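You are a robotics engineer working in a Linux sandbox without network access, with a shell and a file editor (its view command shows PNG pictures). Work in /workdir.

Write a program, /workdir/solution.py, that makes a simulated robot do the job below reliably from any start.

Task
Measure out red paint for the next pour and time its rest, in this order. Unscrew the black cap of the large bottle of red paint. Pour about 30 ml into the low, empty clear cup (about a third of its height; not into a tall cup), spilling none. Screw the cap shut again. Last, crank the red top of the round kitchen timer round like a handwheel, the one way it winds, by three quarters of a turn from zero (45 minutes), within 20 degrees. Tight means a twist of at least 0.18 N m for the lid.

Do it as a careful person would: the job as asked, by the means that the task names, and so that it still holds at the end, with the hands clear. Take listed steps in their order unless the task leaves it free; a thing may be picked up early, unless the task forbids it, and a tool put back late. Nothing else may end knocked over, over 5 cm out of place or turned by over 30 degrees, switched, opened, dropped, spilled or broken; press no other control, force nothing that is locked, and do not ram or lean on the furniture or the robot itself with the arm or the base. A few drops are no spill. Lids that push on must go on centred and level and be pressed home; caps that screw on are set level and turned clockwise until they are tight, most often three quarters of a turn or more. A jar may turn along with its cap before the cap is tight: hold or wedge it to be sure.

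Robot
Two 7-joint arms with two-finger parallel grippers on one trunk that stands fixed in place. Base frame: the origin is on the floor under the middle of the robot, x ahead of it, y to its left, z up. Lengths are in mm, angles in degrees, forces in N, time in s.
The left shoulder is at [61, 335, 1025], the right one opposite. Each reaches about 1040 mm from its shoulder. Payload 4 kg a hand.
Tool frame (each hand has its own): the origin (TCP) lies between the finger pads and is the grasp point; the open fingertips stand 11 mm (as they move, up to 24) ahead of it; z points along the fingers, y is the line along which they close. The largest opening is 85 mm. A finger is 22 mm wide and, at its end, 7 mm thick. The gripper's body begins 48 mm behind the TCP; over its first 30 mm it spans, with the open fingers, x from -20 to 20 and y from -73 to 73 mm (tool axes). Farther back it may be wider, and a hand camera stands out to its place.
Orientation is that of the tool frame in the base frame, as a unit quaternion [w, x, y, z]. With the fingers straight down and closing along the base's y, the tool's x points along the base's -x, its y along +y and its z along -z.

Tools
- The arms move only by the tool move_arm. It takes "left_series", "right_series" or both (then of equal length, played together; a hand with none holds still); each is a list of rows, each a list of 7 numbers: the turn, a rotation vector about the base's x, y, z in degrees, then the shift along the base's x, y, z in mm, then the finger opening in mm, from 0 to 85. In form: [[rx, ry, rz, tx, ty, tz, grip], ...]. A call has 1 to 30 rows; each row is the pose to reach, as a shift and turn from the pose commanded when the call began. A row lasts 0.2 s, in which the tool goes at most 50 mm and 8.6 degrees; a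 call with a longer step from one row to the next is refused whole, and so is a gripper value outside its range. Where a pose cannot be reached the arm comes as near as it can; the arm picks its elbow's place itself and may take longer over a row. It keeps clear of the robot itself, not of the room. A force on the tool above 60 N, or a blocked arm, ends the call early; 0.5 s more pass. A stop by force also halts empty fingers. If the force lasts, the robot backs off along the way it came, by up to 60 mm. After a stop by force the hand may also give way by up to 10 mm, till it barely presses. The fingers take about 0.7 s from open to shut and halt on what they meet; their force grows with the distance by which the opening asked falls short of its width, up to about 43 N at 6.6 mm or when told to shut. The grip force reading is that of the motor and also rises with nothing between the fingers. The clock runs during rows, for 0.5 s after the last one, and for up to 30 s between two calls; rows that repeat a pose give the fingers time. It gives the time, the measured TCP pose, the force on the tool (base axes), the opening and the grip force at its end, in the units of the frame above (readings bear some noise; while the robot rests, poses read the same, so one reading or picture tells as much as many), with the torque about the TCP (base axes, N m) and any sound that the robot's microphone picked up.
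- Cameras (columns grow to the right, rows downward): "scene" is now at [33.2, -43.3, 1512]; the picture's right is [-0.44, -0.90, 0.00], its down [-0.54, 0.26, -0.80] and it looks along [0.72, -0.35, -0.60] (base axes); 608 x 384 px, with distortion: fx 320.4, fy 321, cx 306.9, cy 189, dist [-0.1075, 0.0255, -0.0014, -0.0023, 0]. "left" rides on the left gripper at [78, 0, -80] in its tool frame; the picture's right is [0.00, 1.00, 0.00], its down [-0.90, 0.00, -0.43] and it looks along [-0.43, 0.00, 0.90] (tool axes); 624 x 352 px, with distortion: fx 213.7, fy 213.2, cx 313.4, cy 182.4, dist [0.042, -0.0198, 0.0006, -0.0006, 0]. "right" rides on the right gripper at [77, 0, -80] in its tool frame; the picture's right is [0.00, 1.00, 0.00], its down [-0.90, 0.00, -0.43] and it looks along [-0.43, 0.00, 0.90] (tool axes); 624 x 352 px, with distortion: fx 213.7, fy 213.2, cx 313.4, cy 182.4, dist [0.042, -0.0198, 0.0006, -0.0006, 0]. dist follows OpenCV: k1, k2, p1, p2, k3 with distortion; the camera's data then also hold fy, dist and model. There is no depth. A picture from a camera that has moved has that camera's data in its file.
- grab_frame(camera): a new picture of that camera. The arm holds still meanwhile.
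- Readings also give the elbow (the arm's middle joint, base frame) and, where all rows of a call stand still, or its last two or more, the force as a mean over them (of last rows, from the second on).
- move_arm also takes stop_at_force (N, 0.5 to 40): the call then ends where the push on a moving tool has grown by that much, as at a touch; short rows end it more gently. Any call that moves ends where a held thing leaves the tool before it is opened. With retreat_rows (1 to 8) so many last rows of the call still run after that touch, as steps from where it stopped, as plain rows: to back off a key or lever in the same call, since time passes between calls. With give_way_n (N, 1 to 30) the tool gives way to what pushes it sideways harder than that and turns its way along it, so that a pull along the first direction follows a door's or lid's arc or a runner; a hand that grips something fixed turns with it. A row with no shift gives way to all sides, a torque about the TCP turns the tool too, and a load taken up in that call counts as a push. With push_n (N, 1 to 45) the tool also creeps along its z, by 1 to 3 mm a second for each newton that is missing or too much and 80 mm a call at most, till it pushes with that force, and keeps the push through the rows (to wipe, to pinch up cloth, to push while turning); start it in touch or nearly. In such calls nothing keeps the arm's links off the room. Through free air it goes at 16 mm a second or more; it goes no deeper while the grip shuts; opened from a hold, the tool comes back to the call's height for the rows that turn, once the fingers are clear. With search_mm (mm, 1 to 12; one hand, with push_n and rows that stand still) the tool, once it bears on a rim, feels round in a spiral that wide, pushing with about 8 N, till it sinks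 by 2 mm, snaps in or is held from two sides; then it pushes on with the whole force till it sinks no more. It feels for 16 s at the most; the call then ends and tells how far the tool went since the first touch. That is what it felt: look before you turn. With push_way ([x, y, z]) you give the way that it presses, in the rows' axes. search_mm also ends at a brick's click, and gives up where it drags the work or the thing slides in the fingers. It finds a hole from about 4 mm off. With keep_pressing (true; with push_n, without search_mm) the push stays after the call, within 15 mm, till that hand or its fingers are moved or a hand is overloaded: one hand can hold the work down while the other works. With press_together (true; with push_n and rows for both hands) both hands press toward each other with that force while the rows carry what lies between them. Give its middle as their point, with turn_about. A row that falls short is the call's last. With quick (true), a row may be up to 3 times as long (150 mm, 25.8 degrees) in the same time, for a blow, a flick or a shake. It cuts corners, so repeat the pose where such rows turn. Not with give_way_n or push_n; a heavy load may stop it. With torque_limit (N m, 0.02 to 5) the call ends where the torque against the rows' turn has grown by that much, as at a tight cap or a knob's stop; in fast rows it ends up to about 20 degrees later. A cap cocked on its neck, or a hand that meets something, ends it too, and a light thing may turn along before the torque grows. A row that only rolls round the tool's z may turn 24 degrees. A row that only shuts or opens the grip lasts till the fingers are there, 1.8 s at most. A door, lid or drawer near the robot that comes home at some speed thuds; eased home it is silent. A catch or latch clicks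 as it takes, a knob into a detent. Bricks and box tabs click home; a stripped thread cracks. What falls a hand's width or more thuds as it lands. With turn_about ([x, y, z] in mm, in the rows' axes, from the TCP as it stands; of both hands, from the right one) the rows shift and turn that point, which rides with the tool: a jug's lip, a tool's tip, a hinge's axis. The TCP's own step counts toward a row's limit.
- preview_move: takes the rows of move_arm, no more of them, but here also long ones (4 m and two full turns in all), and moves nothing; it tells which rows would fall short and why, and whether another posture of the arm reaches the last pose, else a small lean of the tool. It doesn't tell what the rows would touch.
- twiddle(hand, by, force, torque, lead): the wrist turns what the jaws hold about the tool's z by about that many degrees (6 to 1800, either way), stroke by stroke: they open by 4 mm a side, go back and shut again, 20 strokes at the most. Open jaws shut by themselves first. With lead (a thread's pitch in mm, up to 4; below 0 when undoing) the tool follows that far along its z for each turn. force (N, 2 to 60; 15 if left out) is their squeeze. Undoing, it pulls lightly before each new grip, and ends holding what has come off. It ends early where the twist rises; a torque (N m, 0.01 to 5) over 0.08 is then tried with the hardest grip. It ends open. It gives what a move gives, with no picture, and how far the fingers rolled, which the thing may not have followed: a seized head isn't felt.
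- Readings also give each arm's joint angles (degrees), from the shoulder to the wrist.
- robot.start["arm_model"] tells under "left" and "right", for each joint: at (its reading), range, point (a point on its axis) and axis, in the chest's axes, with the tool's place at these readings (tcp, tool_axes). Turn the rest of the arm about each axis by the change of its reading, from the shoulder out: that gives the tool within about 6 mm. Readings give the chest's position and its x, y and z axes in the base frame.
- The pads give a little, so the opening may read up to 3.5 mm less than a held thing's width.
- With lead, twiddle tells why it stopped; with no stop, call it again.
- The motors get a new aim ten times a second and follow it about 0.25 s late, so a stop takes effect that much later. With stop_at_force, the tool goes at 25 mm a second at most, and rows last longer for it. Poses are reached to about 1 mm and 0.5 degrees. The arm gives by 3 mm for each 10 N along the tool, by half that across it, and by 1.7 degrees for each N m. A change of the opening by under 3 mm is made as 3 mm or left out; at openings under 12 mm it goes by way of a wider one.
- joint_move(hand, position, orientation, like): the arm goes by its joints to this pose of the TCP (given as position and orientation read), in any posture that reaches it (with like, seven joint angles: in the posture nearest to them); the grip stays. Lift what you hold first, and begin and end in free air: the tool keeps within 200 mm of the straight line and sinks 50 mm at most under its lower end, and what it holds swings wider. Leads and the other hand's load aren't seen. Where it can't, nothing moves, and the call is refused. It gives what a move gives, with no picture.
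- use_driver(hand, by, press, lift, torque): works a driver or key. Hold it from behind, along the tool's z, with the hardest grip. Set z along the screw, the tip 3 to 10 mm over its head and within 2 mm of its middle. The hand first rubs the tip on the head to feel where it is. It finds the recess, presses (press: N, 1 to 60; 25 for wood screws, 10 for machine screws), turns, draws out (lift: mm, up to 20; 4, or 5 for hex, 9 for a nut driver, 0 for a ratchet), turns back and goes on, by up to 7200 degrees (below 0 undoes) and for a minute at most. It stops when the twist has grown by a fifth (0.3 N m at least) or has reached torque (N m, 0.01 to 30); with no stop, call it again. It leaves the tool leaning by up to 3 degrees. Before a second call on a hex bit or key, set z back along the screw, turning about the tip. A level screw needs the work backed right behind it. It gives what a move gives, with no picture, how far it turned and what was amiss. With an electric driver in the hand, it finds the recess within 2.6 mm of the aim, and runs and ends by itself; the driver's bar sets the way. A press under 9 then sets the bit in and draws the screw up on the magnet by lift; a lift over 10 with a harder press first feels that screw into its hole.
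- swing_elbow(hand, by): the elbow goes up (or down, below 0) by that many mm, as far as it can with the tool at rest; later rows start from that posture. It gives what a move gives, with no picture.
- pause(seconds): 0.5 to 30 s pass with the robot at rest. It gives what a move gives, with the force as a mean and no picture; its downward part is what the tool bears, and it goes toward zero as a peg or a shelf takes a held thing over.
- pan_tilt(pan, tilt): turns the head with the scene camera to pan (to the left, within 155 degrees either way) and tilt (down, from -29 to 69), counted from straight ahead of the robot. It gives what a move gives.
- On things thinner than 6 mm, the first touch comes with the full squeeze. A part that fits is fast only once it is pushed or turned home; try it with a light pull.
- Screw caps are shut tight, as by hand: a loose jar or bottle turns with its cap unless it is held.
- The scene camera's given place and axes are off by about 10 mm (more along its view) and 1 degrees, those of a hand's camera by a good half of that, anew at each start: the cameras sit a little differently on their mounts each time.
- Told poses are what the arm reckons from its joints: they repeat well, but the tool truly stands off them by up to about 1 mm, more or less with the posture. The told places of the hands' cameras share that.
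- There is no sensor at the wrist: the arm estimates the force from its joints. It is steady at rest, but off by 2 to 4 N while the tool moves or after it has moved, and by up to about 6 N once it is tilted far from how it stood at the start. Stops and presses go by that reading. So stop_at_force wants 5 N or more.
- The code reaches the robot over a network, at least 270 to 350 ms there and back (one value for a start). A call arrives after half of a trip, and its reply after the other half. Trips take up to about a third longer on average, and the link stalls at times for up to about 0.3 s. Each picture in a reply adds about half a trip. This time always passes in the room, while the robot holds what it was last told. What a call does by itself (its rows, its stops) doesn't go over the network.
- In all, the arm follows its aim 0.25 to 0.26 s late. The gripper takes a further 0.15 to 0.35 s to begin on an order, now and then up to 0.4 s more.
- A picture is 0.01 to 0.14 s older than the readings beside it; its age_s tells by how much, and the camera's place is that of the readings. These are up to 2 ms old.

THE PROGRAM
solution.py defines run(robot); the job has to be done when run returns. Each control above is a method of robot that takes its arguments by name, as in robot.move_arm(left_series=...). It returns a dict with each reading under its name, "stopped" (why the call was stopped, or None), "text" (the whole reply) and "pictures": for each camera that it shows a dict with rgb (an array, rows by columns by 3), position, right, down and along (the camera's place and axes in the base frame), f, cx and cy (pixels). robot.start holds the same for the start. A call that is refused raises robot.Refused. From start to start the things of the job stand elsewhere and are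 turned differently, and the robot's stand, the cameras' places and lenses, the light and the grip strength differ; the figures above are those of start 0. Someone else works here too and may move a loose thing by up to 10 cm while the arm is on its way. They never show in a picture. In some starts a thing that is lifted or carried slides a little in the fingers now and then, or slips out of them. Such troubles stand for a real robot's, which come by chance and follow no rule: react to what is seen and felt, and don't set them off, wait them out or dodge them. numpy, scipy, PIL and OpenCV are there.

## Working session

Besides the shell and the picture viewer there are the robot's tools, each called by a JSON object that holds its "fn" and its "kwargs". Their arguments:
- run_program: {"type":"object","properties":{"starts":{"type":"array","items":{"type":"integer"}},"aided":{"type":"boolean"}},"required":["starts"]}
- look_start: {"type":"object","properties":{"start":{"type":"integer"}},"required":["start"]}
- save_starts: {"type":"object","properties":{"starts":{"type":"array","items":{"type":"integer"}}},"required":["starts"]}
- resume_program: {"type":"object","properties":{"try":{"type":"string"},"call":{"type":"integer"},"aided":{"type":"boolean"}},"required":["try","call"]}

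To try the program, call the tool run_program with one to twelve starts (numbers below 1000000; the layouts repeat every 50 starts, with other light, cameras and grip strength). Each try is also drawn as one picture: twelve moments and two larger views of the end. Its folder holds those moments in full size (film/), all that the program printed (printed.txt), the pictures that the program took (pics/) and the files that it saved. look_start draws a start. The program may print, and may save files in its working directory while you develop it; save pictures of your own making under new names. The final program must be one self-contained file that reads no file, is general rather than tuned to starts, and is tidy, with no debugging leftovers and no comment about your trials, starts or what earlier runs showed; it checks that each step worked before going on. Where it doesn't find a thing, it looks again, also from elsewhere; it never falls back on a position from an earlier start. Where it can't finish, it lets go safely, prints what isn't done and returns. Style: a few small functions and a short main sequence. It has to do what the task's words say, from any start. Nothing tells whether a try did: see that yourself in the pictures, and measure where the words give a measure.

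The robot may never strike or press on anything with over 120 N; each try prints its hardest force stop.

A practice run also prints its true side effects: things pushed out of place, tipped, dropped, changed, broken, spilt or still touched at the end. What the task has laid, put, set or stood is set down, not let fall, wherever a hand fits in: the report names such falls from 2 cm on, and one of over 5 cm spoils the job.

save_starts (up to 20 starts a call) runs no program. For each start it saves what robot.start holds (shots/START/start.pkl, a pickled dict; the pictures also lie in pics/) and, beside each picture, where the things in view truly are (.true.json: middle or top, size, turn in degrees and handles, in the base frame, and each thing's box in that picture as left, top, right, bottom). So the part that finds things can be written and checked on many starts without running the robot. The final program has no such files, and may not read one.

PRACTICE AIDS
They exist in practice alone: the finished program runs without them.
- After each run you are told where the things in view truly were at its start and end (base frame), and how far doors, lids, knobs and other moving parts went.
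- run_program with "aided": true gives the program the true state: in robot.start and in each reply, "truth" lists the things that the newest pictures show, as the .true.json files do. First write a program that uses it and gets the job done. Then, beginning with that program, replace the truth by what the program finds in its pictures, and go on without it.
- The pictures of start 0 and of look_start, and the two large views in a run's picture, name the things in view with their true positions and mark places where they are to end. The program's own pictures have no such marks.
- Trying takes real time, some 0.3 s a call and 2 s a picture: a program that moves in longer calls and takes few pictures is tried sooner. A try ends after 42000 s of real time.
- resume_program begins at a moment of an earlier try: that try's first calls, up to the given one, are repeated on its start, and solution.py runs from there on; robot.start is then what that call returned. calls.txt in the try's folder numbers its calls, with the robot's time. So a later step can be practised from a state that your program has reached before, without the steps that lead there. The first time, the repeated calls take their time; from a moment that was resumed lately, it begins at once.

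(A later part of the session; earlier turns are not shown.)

```bash
cd /workdir; cat dev/p3.py dev/p4.py
```

```text
# ---------------------------------------------------------------- planning

class Bench:
    """What is known: the table's front edge, where the things are, where the bottle was, and the timer's setting."""

    def __init__(self):
        self.edge, self.places, self.home = None, {}, None
        self.zero, self.wound = None, 0.0

    def depth(self, points):
        return points[..., 0] - np.polyval(self.edge, points[..., 1])

    def spots(self):
        """Where the things may stand: on the front part of the table."""
        return GRID[abs(self.depth(GRID) - 190) < 190]

    def near(self, name):
        return GRID[apart(GRID, self.places[name]) < 22]

    def room(self, spots):
        """How far a bottle at each spot would stand from the other things and from the ends of the free table."""
        gaps = [apart(spots, spot) - BULK[name][0] for name, spot in self.places.items() if name != "bottle"]
        return np.min([*gaps, self.depth(spots) + 20, FREE_DEPTH + 20 - self.depth(spots)], 0) - BULK["bottle"][0]

    def cramped(self, spots):
        return np.maximum(1 - self.room(spots) / 250, 0)

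    def crowding(self, poses, balls, but):
        """0 where the balls that ride with the tool keep well clear of the things, 1 where they all but touch."""
        centres = np.array([apply(pose, balls[:, :3]) for pose in poses])

        def gap(across, top):
            return (np.hypot(np.maximum(across, 0), np.maximum(centres[..., 2] - TABLE - top, 0)) - balls[:, 3]).min()

        gaps = [gap(apart(centres, spot) - BULK[name][0], BULK[name][1]) for name, spot in self.places.items() if name != but]
        return max(0, (25 - min(gaps)) / 20, (10 - gap(FREE_DEPTH - self.depth(centres), 60)) / 40)


def cheapest(options):
    """Of (loads, value) pairs, the value whose loads keep farthest under 1, with its cost."""
    return min(((np.sum(np.power(loads, 4)), value) for loads, value in options), key=lambda option: option[0])


def side_grip(spot, heading):
    return aim(spot + GRIP_HEIGHT * UP, heading, GRIP_PITCH)


def headings(arm, spot):
    """Headings from which the arm may come to a spot, each with how awkward it is."""
    straight = bearing(spot - arm.shoulder)
    return [(straight + off, (abs(off) + 40) / 140) for off in range(-60, 61, 10) if abs(straight + off) < 95]


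def plan_grip(bench, arm, spot):
    def option(heading, awkward):
        grip = side_grip(spot, heading)
        way = [backed(grip, d) for d in (0, STANDOFF / 2, STANDOFF)]
        return (awkward, arm.strain(*way), bench.crowding(way, HAND, "bottle")), grip

    return cheapest(option(*heading) for heading in headings(arm, spot))


def plan_stand(bench, arm, near):
    """The grip with which the bottle can be stood at a spot, or as near to it as there is room."""
    def option(spot):
        cost, grip = plan_grip(bench, arm, spot)
        return (cost ** 0.25, (apart(spot, near) / 60) ** 0.25, max(1.3 - bench.room(spot) / 20, 0)), grip

    return cheapest(option(under(near) + shift) for shift in [0, *np.vstack([ring(r, 0, range(0, 360, 30)) for r in (35, 70, 110)])])


def plan_route(bench, arm, goal):
    """The poses over which the bottle is lifted and taken round the other things to above the goal."""
    start, end = at_height(arm.pose, CARRY_HEIGHT), at_height(goal, CARRY_HEIGHT)
    a, b = start[:3, 3], end[:3, 3]

    def option(spot):
        share = apart(a, spot) / (apart(a, spot) + apart(spot, b) + 1)
        via = aim(spot + CARRY_HEIGHT * UP, (1 - share) * bearing(start[:3, 2]) + share * bearing(end[:3, 2]), GRIP_PITCH)
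        tight = np.maximum(1 - bench.room(np.r_[np.linspace(a, spot, 25), np.linspace(spot, b, 25)]) / 45, 0)
        return (arm.strain(via), (apart(a, spot) + apart(spot, b) - apart(a, b) + 100) / 500, *tight), via

    return start, cheapest(option(spot) for spot in GRID[::8, ::8].reshape(-1, 3) if bench.room(spot) > 30)[1], end


def cap_grip(arm, foot, pitch=90, turn=0):
    """The grip on a cap whose rim is at foot, with the fingertips just short of that rim."""
    height = 1.5 + 10.5 * np.sin(np.radians(pitch)) + 11 * np.cos(np.radians(pitch))
    return backed(aim(foot + height * UP, bearing(foot - arm.shoulder) + turn, pitch), 12)


def looking_down(grip, spot):
    """The grip, lifted and shifted so that the camera is straight over the spot."""
    return place(spot - under(apply(grip, CAMERA)) + 80 * UP) @ grip


def plan_cap_grip(bench, arm, spot, pitches=(90, 75, 60, 45), turns=range(-80, 81, 20)):
    """The pitch, as steep as may be, and the turn with which the arm reaches a cap on the table."""
    def option(pitch, turn):
        grip = cap_grip(arm, spot, pitch, turn)
        return ((pitch < 90) * (250 - pitch) / 160, abs(turn) / 100, arm.strain(grip, raised(grip, 60)),
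                bench.crowding([grip, looking_down(grip, spot)], HAND[:-3], "cap")), (pitch, turn)

    return cheapest(option(pitch, turn) for pitch in pitches for turn in turns)


def hindrance(grip, spot):
    """0 where the hand on the bottle leaves ample room for an upright hand at the spot, 1 where it leaves none."""
    return max(115 - (apart(apply(grip, HAND[:, :3]), spot) - HAND[:, 3]).min(), 0) / 40


def front_spots(bench, arm):
    return [np.array([np.polyval(bench.edge, y) + depth, y, TABLE])
            for y in arm.side * np.arange(-60, 540, 20) for depth in (20, 28, 38, 50, 70, 90, 110, 135)]


def plan_cap_rest(bench, turner, grip):
    """A spot for the cap beside the bottle and clear of the other hand, which is at grip."""
    bottle = bench.places["bottle"]

    def option(spot):
        return (plan_cap_grip(bench, turner, spot, [90], [0])[0] ** 0.25, hindrance(grip, spot), 45 / (bench.depth(spot) + 20),
                bench.cramped(spot), bench.cramped(np.linspace(bottle, spot)).max(), apart(spot, bottle) / 350,
                *(100 / (apart(spot, bench.places[name]) + 1) for name in ("bottle", "cup", "timer"))), spot

    return cheapest(option(spot) for spot in front_spots(bench, turner))


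def plan_work(bench, holder, turner):
    """The holder's grip at a free spot of the table over which the turner can stand upright."""
    def option(spot, trouble):
        strain = turner.strain(aim(spot + 180 * UP, 0, 90))
        cost, grip = plan_grip(bench, holder, spot) if strain < 1.35 else (999, side_grip(spot, 0))
        in_the_way = hindrance(grip, bench.places["cap"]) if "cap" in bench.places else 0
        return (strain, (strain / 1.15) ** 5, cost ** 0.25, in_the_way, trouble, 44 / (bench.depth(spot) + 20),
                bench.cramped(spot), apart(spot, bench.places["cup"]) / 900), grip

    return cheapest([option(bench.places["bottle"], 0)] + [option(spot, 0.85) for spot in front_spots(bench, turner)])


def poured(holder, grip, roll):
    """The pose at a roll of the wrist; as the bottle tips, it comes lower and nearer to the cup."""
    away = np.interp(roll, (30, 78), (1, 0))
    return raised(grip, away * (CARRY_HEIGHT - POUR_HEIGHT)) @ place((0, -20 * away * holder.side, 0), holder.side * roll * UP)


def over_cup(holder, grip, load, cup):
    """The grip, shifted so that the bottle's mouth is over the cup when the paint runs."""
    return place((cup - apply(poured(holder, grip, 88) @ load, 153 * UP)) * [1, 1, 0]) @ grip


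def plan_pour(bench, holder):
    """The upright pose from which rolling the wrist brings the bottle's mouth over the cup."""
    cup = bench.places["cup"]

    def option(heading, awkward):
        grip = over_cup(holder, aim(cup + POUR_HEIGHT * UP, heading, GRIP_PITCH), np.linalg.inv(side_grip(0, 0)), cup)
        way = [poured(holder, grip, roll) for roll in (0, 30, 60, 80, 100)]
        unsafe = np.clip(1.4 - bench.room(way[0][:3, 3]) / 30, 0, 1.1)
        return (awkward, holder.strain(grip), bench.crowding(way, HAND, "bottle"), unsafe), grip

    return cheapest(option(*heading) for heading in headings(holder, cup))


def plan_watch(bench, turner, grip):
    """A pose from which the turner's camera sees into the cup from under the bottle's mouth."""
    def option(off):
        pose = aim(bench.places["cup"], bearing(grip[:3, 2]) - turner.side * off, 30) @ place((12, 0, -222))
        return ((abs(off - 80) + 40) / 100, turner.strain(pose), bench.crowding([pose], HAND[:-3], "bottle")), pose

    return cheapest(option(off) for off in range(60, 131, 10))


def plan_roles(bench, arms):
    """The arms as holder and turner, whichever way round suits the places of the things."""
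    def cost(holder, turner):
        plans = [plan_grip(bench, holder, bench.places["bottle"]), plan_work(bench, holder, turner), plan_pour(bench, holder)]
        plans.append(plan_watch(bench, turner, plans[-1][1]))
        if "cap" in bench.places:
            crossed = max(holder.side * bench.places["cap"][1] / 150, 0)
            plans += plan_cap_grip(bench, turner, bench.places["cap"]), (crossed ** 4, None)
        return sum(plan[0] for plan in plans)

    return min((arms, arms[::-1]), key=lambda pair: cost(*pair))


def on_dial(timer, heading):
    """The pose in which the lower corners of the fingertips are just over the timer's top."""
    return aim(timer + DIAL_HEIGHT * UP, heading, 18) @ place(-FINGER_CORNER)


def before_dial(timer, heading):
    """The pose from which the camera reads the timer's scale."""
    return backed(aim(timer + 75 * UP, heading, 15), 80)


def plan_strokes(bench, arms):
    """The arm for the timer, the heading at which its strokes begin, and their length."""
    timer = bench.places["timer"]

    def option(arm, first, stroke, awkward):
        way = [on_dial(timer, first - turn) for turn in np.linspace(0, stroke, 5)]
        way += [before_dial(timer, first), before_dial(timer, first - stroke)]
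        return (awkward, (110 - stroke) / 85, arm.strain(*way), bench.crowding(way, HAND[:-3], "timer")), (arm, first, stroke)

    return cheapest(option(arm, heading + stroke / 2, stroke, awkward)
                    for arm in arms for heading, awkward in headings(arm, timer) for stroke in (70, 46, 30))


# ---------------------------------------------------------------- finding and measuring

def survey(bench, arms, needed):
    """Calibrate the hand cameras and find the table's edge and the things; looks from more places if one is missing."""
    shots = {arm: [] for arm in arms}
    for lookouts, least in zip(LOOKOUTS, (SURE, SEEN)):
        for arm in arms:
            arm.park()
            for x, y, inward, pitch in lookouts:
                pose = aim((x, y * arm.side, ALOFT), -inward * arm.side, pitch)
                arm.go(pose, pose)
                picture = arm.look().picture
                shots[arm].append((*mount_error(picture, arm.measured()), picture))
            arm.mount = max(shots[arm], key=lambda shot: shot[1])[0]
            log('mount', arm.name, [(s[0][:3, 3].round(1), float(round(s[1], 2))) for s in shots[arm]])  # DEBUG
            arm.park()
        views = [View(picture, arm.mount) for arm in arms for _, _, picture in shots[arm]]
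        bench.edge = bench.edge or table_edge(views)
        found = {name: search(name, views, bench.spots()) for name in {*needed, *bench.places}}
        log('survey', {name: (spot[:2].tolist(), float(round(score, 2))) for name, (spot, score) in found.items()})  # DEBUG
        bench.places.update({name: spot for name, (spot, score) in found.items() if score > least})
        if all(score > least for _, score in found.values()):
            break
    for name in needed:
        if found[name][1] <= SEEN:
            raise Trouble(f"the {name} is not to be seen")


def locate(bench, view, name):
    """Note and give the exact place of a thing, which has to be about where it was last seen."""
    parts, reaches = {"bottle": (["foot", "shoulder"], (12, 8, 5, 3, 2)), "timer": (["dome"], (8, 5, 3, 2)),
                      "cup": (["rim"], (4, 3, 2))}[name]
    spot, score = search(name, [view], bench.near(name))
    pose, share = fit_parts(view, parts, place(spot), STANDING, reaches)
    log('locate', name, spot[:2], round(score, 2), pose[:2, 3].round(1), round(share, 2))  # DEBUG
    if score < 0.15 or share < 0.5:
        raise Trouble(f"the {name} is no longer where it was")
    bench.places[name] = under(pose[:3, 3])
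    return bench.places[name]


def in_hand(arm):
    """Measure anew how the bottle sits between the pads; gives its pose in the base frame and the view."""
    view, tool = arm.look(), arm.measured()
    fits = []
    for slide in sorted(np.mgrid[-12:7:6, :1, -6:7:6].reshape(3, -1).T, key=np.linalg.norm):
        guess = tool @ place(slide) @ arm.load
        top = "neck" if is_open(guess, view) else "cap"
        fits.append(fit_parts(view, ["shoulder", top], guess, GRIPPED, (12, 8, 5, 3, 2)))
        if fits[-1][1] > 0.64:
            break
    pose, share = max(fits, key=lambda fit: fit[1])
    log('in_hand', top, len(fits), round(share, 2), 'mid', apply(pose, 74 * UP).round(1), 'cap', apply(pose, 141 * UP).round(1), 'lean', np.degrees(pose[:2, 2]).round(1), 'slid', apply(np.linalg.inv(tool) @ pose, GRIP_HEIGHT * UP).round(1))  # DEBUG
    if share > 0.45:
        arm.load = np.linalg.inv(tool) @ pose
    if share <= 0.45 or np.linalg.norm(apply(arm.load, GRIP_HEIGHT * UP)) > 22:
        raise Trouble("the bottle has slid in the fingers")
    return pose, view


def is_open(bottle, view):
    """Whether the bottle's red neck shows."""
    near = bearing(apply(np.linalg.inv(bottle), view.eye)) + np.arange(-40, 41, 10)
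    return np.mean([view.at(view.red, apply(bottle, ring(NECK[0][0], z, near))) > 0.5 for z in (137, 140, 143)]) > 0.5


def is_hollow(view, cap):
    """Whether the cap on the table shows its dark inside."""
    log('hollow', np.percentile(view.at(view.grey, cap + solid([(10, 21), (14, 21)])), [20, 50]).round(), np.percentile(view.grey, 70).round())  # DEBUG
    return np.percentile(view.at(view.grey, cap + solid([(10, 21), (14, 21)])), 20) < 0.1 * np.percentile(view.grey, 70)


def loose_cap(bench, view):
    """The pose of the cap on the table, flat or on edge like a wheel, and how well it fits."""
    spot = search("cap", [view], bench.near("cap"))[0]
    guesses = [(place(spot + 18 * UP, turn * UP) @ place((-10.4, 0, 0), (0, 90, 0)), ON_EDGE) for turn in range(0, 180, 30)]
    fits = [fit_parts(view, ["loose cap"], *guess, (16, 12, 8, 5, 3, 2)) for guess in [(place(spot), STANDING), *guesses]]
    log('loose_cap', spot[:2], fits[0][0][:2, 3].round(1), [round(float(fit[1]), 2) for fit in fits])  # DEBUG
    return max(fits, key=lambda fit: fit[1])


def cap_gap(bottle, view):
    """How far the cap's rim stands over its place when shut, at the most."""
    pose = fit_parts(view, ["shoulder"], place(bottle[:3, 3]), [3, 3, 3, 0.01, 0.01, 0.01])[0]
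    gaps = np.arange(-2, 22, 0.1)
    near = bearing(view.eye - pose[:3, 3]) + np.arange(-44, 45, 3)
    wall = view.at(view.redness + view.grey, apply(pose, [ring(CAP[0][0], CAP_SHUT + gap, near) for gap in gaps]))
    rims = gaussian_filter1d(np.nan_to_num(wall).reshape(len(gaps), 3, -1).mean(2), 4, 0, 1).argmin(0)
    log('cap_gap', gaps[rims].round(1))  # DEBUG
    return gaps[rims].max()


def paint_in(view, cup):
    """Millilitres in the cup, from how high the red stands on its far wall; the first of the stream counts as 1."""
    (r0, z0), (r1, z1) = CUP_INSIDE
    heights = np.arange(z0, z1 - 4, 0.2)
    radii = np.interp(heights, (z0, z1), (r0, r1))
    far = bearing(cup - view.eye) + np.arange(-60, 61, 5)
    wall = cup + np.array([ring(r, z, far) for r, z in zip(radii, heights)])
    redness = view.at(view.redness, wall)
    red = view.at(view.red, wall) > 0.5
    if red[:10].mean() < 0.2:
        return float(red.any(1).mean() > 0.25)
    half = (np.median(redness[red]) + np.percentile(redness, 15)) / 2
    top = min(int(np.percentile((redness > half).sum(0), 45)), len(heights) - 1)
    return np.pi * (heights[top] - z0) * (r0 ** 2 + r0 * radii[top] + radii[top] ** 2) / 3000


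def read_scale(views, timer):
    """Bearing of one of the dial's numerals, which stand 60 apart, and of the base's red mark (None if hidden)."""
    angles = np.array([bearing(view.eye - timer) + np.arange(-60, 60) for view in views])

    def relief(image, heights):
        bands = [np.mean([view.at(image(view), timer + ring(30.7, z, near)) for z in heights], 0) for view, near in zip(views, angles)]
        return bands - median_filter(bands, (1, 41), mode="mirror")

    ink = relief(lambda view: view.darkness, range(43, 48))
    mark = relief(lambda view: view.redness + view.grey, range(24, 31))
    numeral = np.degrees(np.angle(np.sum(ink * np.exp(6j * np.radians(angles))))) / 6
    log('scale', round(numeral, 1), round(abs(np.sum(ink * np.exp(6j * np.radians(angles))))), round(angles.flat[mark.argmax()], 1), round(mark.max(), 1))  # DEBUG
    return numeral, angles.flat[mark.argmax()] if mark.max() > 20 else None
```

```bash
cd /workdir; cat dev/p5.py; cat dev/build.sh
```

```text
# ---------------------------------------------------------------- the bottle

def close_on_bottle(arm, spot):
    arm.go(side_grip(spot, bearing(arm.pose[:3, 2])), step=12)
    arm.take(BOTTLE_WIDTH)
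    arm.load = np.linalg.inv(side_grip(0, 0))


def hold_bottle(bench, arm):
    if not arm.width:
        grip = plan_grip(bench, arm, bench.places["bottle"])[1]
        arm.travel(raised(backed(grip, 2 * STANDOFF), 115))
        for distance in (STANDOFF, STANDOFF - 15):
            arm.go(backed(side_grip(locate(bench, arm.look(), "bottle"), bearing(grip[:3, 2])), distance))
        close_on_bottle(arm, bench.places["bottle"])
        if bench.home is None:
            bench.home = bench.places["bottle"]


def carry(bench, arm, goal):
    """Take the bottle gently to above the goal, watching how it sits in the fingers."""
    for pose, step in zip(plan_route(bench, arm, goal), (6, 20, 20)):
        arm.go(pose, step=step, turn_step=4)
        in_hand(arm)


def set_down(arm):
    """Lower the bottle till it stands and open the fingers, so that it settles upright."""
    drop = apply(arm.pose @ arm.load, solid(FOOT))[:, 2].min() - TABLE
    arm.move(raised(arm.pose, -drop - 1.5), step=4, stop_at_force=12)
    arm.open(70)


def present(bench, holder, turner):
    """Hold the bottle standing where the turner can work on it; gives its pose and a view of it."""
    hold_bottle(bench, holder)
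    grip = plan_work(bench, holder, turner)[1]
    if np.linalg.norm(change(holder.pose, grip)[0]) > 5:
        carry(bench, holder, grip)
        set_down(holder)
        bench.places["bottle"] = under(apply(in_hand(holder)[0], 120 * UP))
        close_on_bottle(holder, bench.places["bottle"])
    return in_hand(holder)


def put_back(bench, holder, turner):
    """Stand the bottle where it was found; the other hand takes over if it reaches there much better."""
    def cost(arm):
        return sum(plan_grip(bench, arm, spot)[0] for spot in (bench.places["bottle"], bench.home))

    if cost(holder) > cost(turner) + 3:
        holder.withdraw()
        holder = turner
    hold_bottle(bench, holder)
    if apart(holder.pose[:3, 3], bench.home) > 15:
        carry(bench, holder, plan_stand(bench, holder, bench.home)[1])
    set_down(holder)
    bench.places["bottle"] = under(in_hand(holder)[0][:3, 3])
    holder.withdraw()


# ---------------------------------------------------------------- the cap

def unscrew(turner, bottle):
    seat = cap_grip(turner, apply(bottle, CAP_SHUT * UP))
    turner.opening = 60
    turner.travel(raised(seat, 28))
    turner.go(seat, seat, step=10)
    turner.take(CAP_WIDTH)
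    if not any("come off" in turner.twiddle(by=-540, force=40, torque=1.5, lead=-3) for _ in range(3)):
        raise Trouble("the cap does not come off")
    turner.width = CAP_WIDTH
    turner.go(raised(turner.pose, seat[2, 3] + 26 - turner.pose[2, 3]), step=6)


def lay_cap(bench, arm, other):
    spot = bench.places["cap"] = plan_cap_rest(bench, arm, other.pose)[1]
    if arm.pose[2, 2] > -0.65:
        arm.go(arm.aloft(aim(arm.pose[:3, 3], 0, 90)))
    over = place(spot - under(arm.pose[:3, 3])) @ arm.pose
    way = at_height(arm.pose, 180), *[at_height(over, z) for z in (180, 100, 34)]
    arm.go(*map(arm.within, way), step=25)
    arm.move(at_height(arm.pose, 23), step=2, stop_at_force=6)
    arm.withdraw()


def open_bottle(bench, holder, turner):
    bottle, view = present(bench, holder, turner)
    if not is_open(bottle, view):
        unscrew(turner, bottle)
        lay_cap(bench, turner, holder)
        if not is_open(*in_hand(holder)):
            raise Trouble("the cap is still on the bottle")


def topple_cap(bench, arm, wheel):
    """Push a cap that stands on edge over with the shut fingertips, the way that has more room."""
    top = apply(wheel, 10.4 * UP) + 15 * UP
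    way = max(wheel[:3, 2], -wheel[:3, 2], key=lambda way: bench.room(top + 40 * way))
    start, end = (place(top + d * way - apply(arm.pose, (-11, 0, 24))) @ arm.pose for d in (-38, 30))
    arm.opening = 0
    arm.go(raised(start, 20), start, end, raised(end, 20), step=10)


def turn_cap_over(bench, giver, taker, pitch):
    """Pass a cap that is held upside down to the other hand, which lays it down the right way up."""
    offer = aim(HANDOVER, -90 * giver.side, 0) @ place(turn=-90 * giver.side * UP)
    grip = backed(aim(HANDOVER, -90 * taker.side, 0), 27)
    upright = taker.aloft(backed(grip, 180) @ place(turn=(0, -90, 0)))
    taker.withdraw()
    giver.go(giver.aloft(giver.pose), offer @ np.linalg.inv(cap_grip(giver, 0)) @ cap_grip(giver, 0, pitch))
    taker.opening = 56
    taker.travel(upright)
    taker.go(backed(grip, 70), grip, grip, step=10)
    taker.take(CAP_WIDTH)
    giver.open(56)
    taker.go(backed(grip, 70), upright, step=15)
    giver.park()
    lay_cap(bench, taker, giver)


def inspect_cap(bench, arm, grip):
    """The cap's pose and the view that shows it, from over the grip or else from straight above."""
    arm.opening = 60
    for reach, pose, least in ((arm.travel, raised(grip, 60), 0.75), (arm.go, looking_down(grip, bench.places["cap"]), 0.5)):
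        reach(pose)
        view = arm.look()
        cap, share = loose_cap(bench, view)
        if share > least:
            bench.places["cap"] = under(cap[:3, 3])
            return cap, view
    raise Trouble("the cap is no longer where it was")


def pick_cap(bench, holder, turner):
    """Take the cap from the table and give the pitch of the grip; a cap that has fallen wrong is only righted."""
    pitch, turn = plan_cap_grip(bench, turner, bench.places["cap"])[1]
    cap, view = inspect_cap(bench, turner, cap_grip(turner, bench.places["cap"], pitch, turn))
    if cap[2, 2] < 0.5:
        topple_cap(bench, turner, cap)
        raise Trouble("the cap stood on edge")
    grip = cap_grip(turner, bench.places["cap"], pitch, turn)
    turner.opening = 50
    turner.go(raised(grip, 50), grip, grip, step=10)
    turner.take(CAP_WIDTH)
    turner.go(raised(grip, 40), step=6)
    if is_hollow(view, bench.places["cap"]):
        turn_cap_over(bench, turner, holder, pitch)
        raise Trouble("the cap lay upside down")
    return pitch


def seat_cap(turner, seat):
    """Bring the held cap over the neck and lower it, feeling round if it catches on the rim."""
    over = raised(seat, 24)
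    up = [turner.within(raised(turner.pose, share * (over[2, 3] - turner.pose[2, 3]))) for share in (0.5, 1)]
    turner.go(*up, over, over, step=25)
    turner.move(raised(seat, -5), step=3, stop_at_force=6)
    log('seat', round(turner.pose[2, 3] - seat[2, 3], 1))  # DEBUG
    if turner.pose[2, 3] > seat[2, 3] + 5:
        turner.move(turner.pose, turner.pose, push_n=8, search_mm=5, push_way=[0, 0, -1])
        log('seat', round(turner.pose[2, 3] - seat[2, 3], 1))  # DEBUG
    if turner.pose[2, 3] > seat[2, 3] + 5:
        raise Trouble("the cap does not go over the neck")
    turner.open(50)
    turner.pose = turner.measured()


def close_bottle(bench, holder, turner):
    bottle, view = present(bench, holder, turner)
    neck = apply(bottle, CAP_LOOSE * UP)
    upright = cap_grip(turner, neck)
    if is_open(bottle, view):
        seat_cap(turner, cap_grip(turner, neck, pick_cap(bench, holder, turner)))
    else:
        unscrew(turner, bottle)
        seat_cap(turner, raised(turner.pose, upright[2, 3] - turner.pose[2, 3]))
    turner.go(upright, upright, step=5)
    tight = any("torque" in turner.twiddle(by=540, force=30, torque=CAP_TORQUE, lead=3) for _ in range(2))
    turner.withdraw()
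    if not tight or cap_gap(*in_hand(holder)) > 1.6:
        raise Trouble("the cap is not tight")
    bench.places.pop("cap", None)


# ---------------------------------------------------------------- the paint

def dose(bench, holder, turner, grip):
    """Tip the bottle bit by bit while the cup and the level in it are watched."""
    roll, ml = FIRST_ROLL, paint_in(turner.look(), bench.places["cup"])
    while ml < PAINT_ML - 7:
        rise = 0
        while ml + np.clip(rise, 3.8, 8) < PAINT_ML:
            if rise < 0.4:
                roll += 0.5 if ml else 1 if roll > 79 else 2
                if roll > LAST_ROLL:
                    raise Trouble("no more paint runs into the cup")
                holder.go(poured(holder, grip, roll), turn_step=3)
            view = turner.look()
            before, ml = ml, paint_in(view, bench.places["cup"])
            rise = max(ml - before, 0)
            if not ml:
                locate(bench, view, "cup")
            log('roll', roll, 'ml', round(ml, 1))  # DEBUG
        holder.go(poured(holder, grip, roll - 12), turn_step=4.1)
        holder.robot.pause(seconds=2)
        roll, ml = roll - 1.5, paint_in(turner.look(), bench.places["cup"])
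        log('poured', ml)  # DEBUG
    return ml


def pour(bench, holder, turner):
    hold_bottle(bench, holder)
    grip = plan_pour(bench, holder)[1]
    carry(bench, holder, poured(holder, grip, 0))
    turner.travel(plan_watch(bench, turner, grip)[1])
    for rolls in ((0, 30, FIRST_ROLL), (FIRST_ROLL,)):
        grip = over_cup(holder, grip, holder.load, locate(bench, turner.look(), "cup"))
        holder.go(*[poured(holder, grip, roll) for roll in rolls], turn_step=3)
        in_hand(holder)
    ml = dose(bench, holder, turner, grip)
    holder.go(*[poured(holder, grip, roll) for roll in (30, 0)], turn_step=4)
    turner.park()
    print(f"The cup holds about {ml:.0f} ml.")


# ---------------------------------------------------------------- the timer

def crank(arm, timer, first, angle):
    """Turn the top clockwise under the fingertips, pressing so that the base stays; gives the hand's turn."""
    start = on_dial(timer, first)
    down = -UP - 0.25 * ring(1, 0, [bearing(timer - arm.shoulder)])[0]
    arm.opening = DIAL_GAP
    arm.go(raised(start, 25), raised(start, 12), raised(start, 6), start, step=20)
    before = arm.measured()
    arm.move(*[start] * 12, *[on_dial(timer, first - turn) for turn in np.linspace(0, angle, 19)[1:]],
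             push_n=DIAL_PUSH, push_way=down.tolist())
    turned = -change(before, arm.pose)[1][2]
    for _ in range(2):
        arm.move(place(-(SAG * max(arm.read("ft_force")[2], 0) + 5) * down) @ arm.pose, step=8)
    arm.opening = 85
    arm.move(raised(arm.pose, 35), step=25)
    arm.pose = arm.measured()
    return turned


def check_timer(bench, arm, first, last):
    """Look at the scale from both ends of a stroke, and correct by it how far the top is thought to be wound."""
    views = []
    for heading in (last, first):
        timer = bench.places["timer"]
        arm.go(raised(on_dial(timer, (first + last) / 2), 40), before_dial(timer, heading))
        views.append(arm.look())
        locate(bench, views[-1], "timer")
    numeral, mark = read_scale(views, bench.places["timer"])
    bench.zero = next(angle for angle in (mark, bench.zero, numeral) if angle is not None)
    bench.wound += (bench.zero - numeral - bench.wound + 45) % 60 - 45
    log('wound', round(bench.wound, 1))  # DEBUG


def wind_timer(bench, *arms):
    arm, first, stroke = plan_strokes(bench, arms)[1]
    log('strokes', arm.name, first, stroke)  # DEBUG
    arm.travel(raised(before_dial(bench.places["timer"], first - stroke), 130))
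    locate(bench, arm.look(), "timer")
    for _ in range(16):
        check_timer(bench, arm, first, first - stroke)
        if bench.wound > TIMER_TURN - 2:
            return arm.park()
        bench.wound += crank(arm, bench.places["timer"], first, min(stroke, TIMER_TURN + 8 - bench.wound))
    raise Trouble("the timer's top does not follow")


# ---------------------------------------------------------------- the job

def stand_bottle(bench, arm):
    """Right the held bottle and stand it on the nearest free spot."""
    here = side_grip(under(arm.pose[:3, 3]), bearing(arm.pose[:3, 2]))
    if arm.pose[2, 0] < 0.95:
        arm.go(at_height(here, CARRY_HEIGHT), turn_step=4)
    if bench.crowding([here], HAND, "bottle") > 1:
        arm.go(*plan_route(bench, arm, plan_stand(bench, arm, here[:3, 3])[1]), step=10, turn_step=3)
    set_down(arm)


def let_go(bench, holder, turner):
    """Put down whatever is held and take the hands clear."""
    for arm, other in sorted([(turner, holder), (holder, turner)], key=lambda pair: pair[0].width):
        if arm.width == CAP_WIDTH:
            lay_cap(bench, arm, other)
        if arm.width == BOTTLE_WIDTH:
            stand_bottle(bench, arm)
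        arm.withdraw()


def run(robot):
    steps = [("unscrew the cap", open_bottle, ["bottle", "cup", "timer"]), ("pour the paint", pour, ["bottle", "cup"]),
             ("screw the cap shut", close_bottle, ["bottle"]), ("put the bottle back", put_back, ["bottle"]),
             ("wind the timer", wind_timer, ["timer"])]
    bench, arms = Bench(), (Arm(robot, "left"), Arm(robot, "right"))
    for arm in arms:
        arm.move(place(np.array([480, 400 * arm.side, 1080]) - arm.pose[:3, 3]) @ arm.pose)
    for tries_left in range(15, -1, -1):
        try:
            let_go(bench, *arms)
            if tries_left:
                survey(bench, arms, steps[0][2])
                arms = plan_roles(bench, arms)
                while steps:
                    steps[0][1](bench, *arms)
                    steps.pop(0)
                return
        except (Trouble, robot.Refused) as trouble:
            print(f"Trying to {steps[0][0]}: {trouble}.")
            log('TROUBLE', steps[0][0], trouble)  # DEBUG
    print("Not done:", ", ".join(step[0] for step in steps))
#!/bin/bash
# build.sh dev | final
cd /workdir
if [ "$1" = final ]; then cat dev/p[0-9].py | grep -v '# DEBUG' > solution.py; else cat dev/p[0-9].py dev/rec.py > solution.py; fi
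python3 -m py_compile solution.py; rm -rf __pycache__; wc -l solution.py
```

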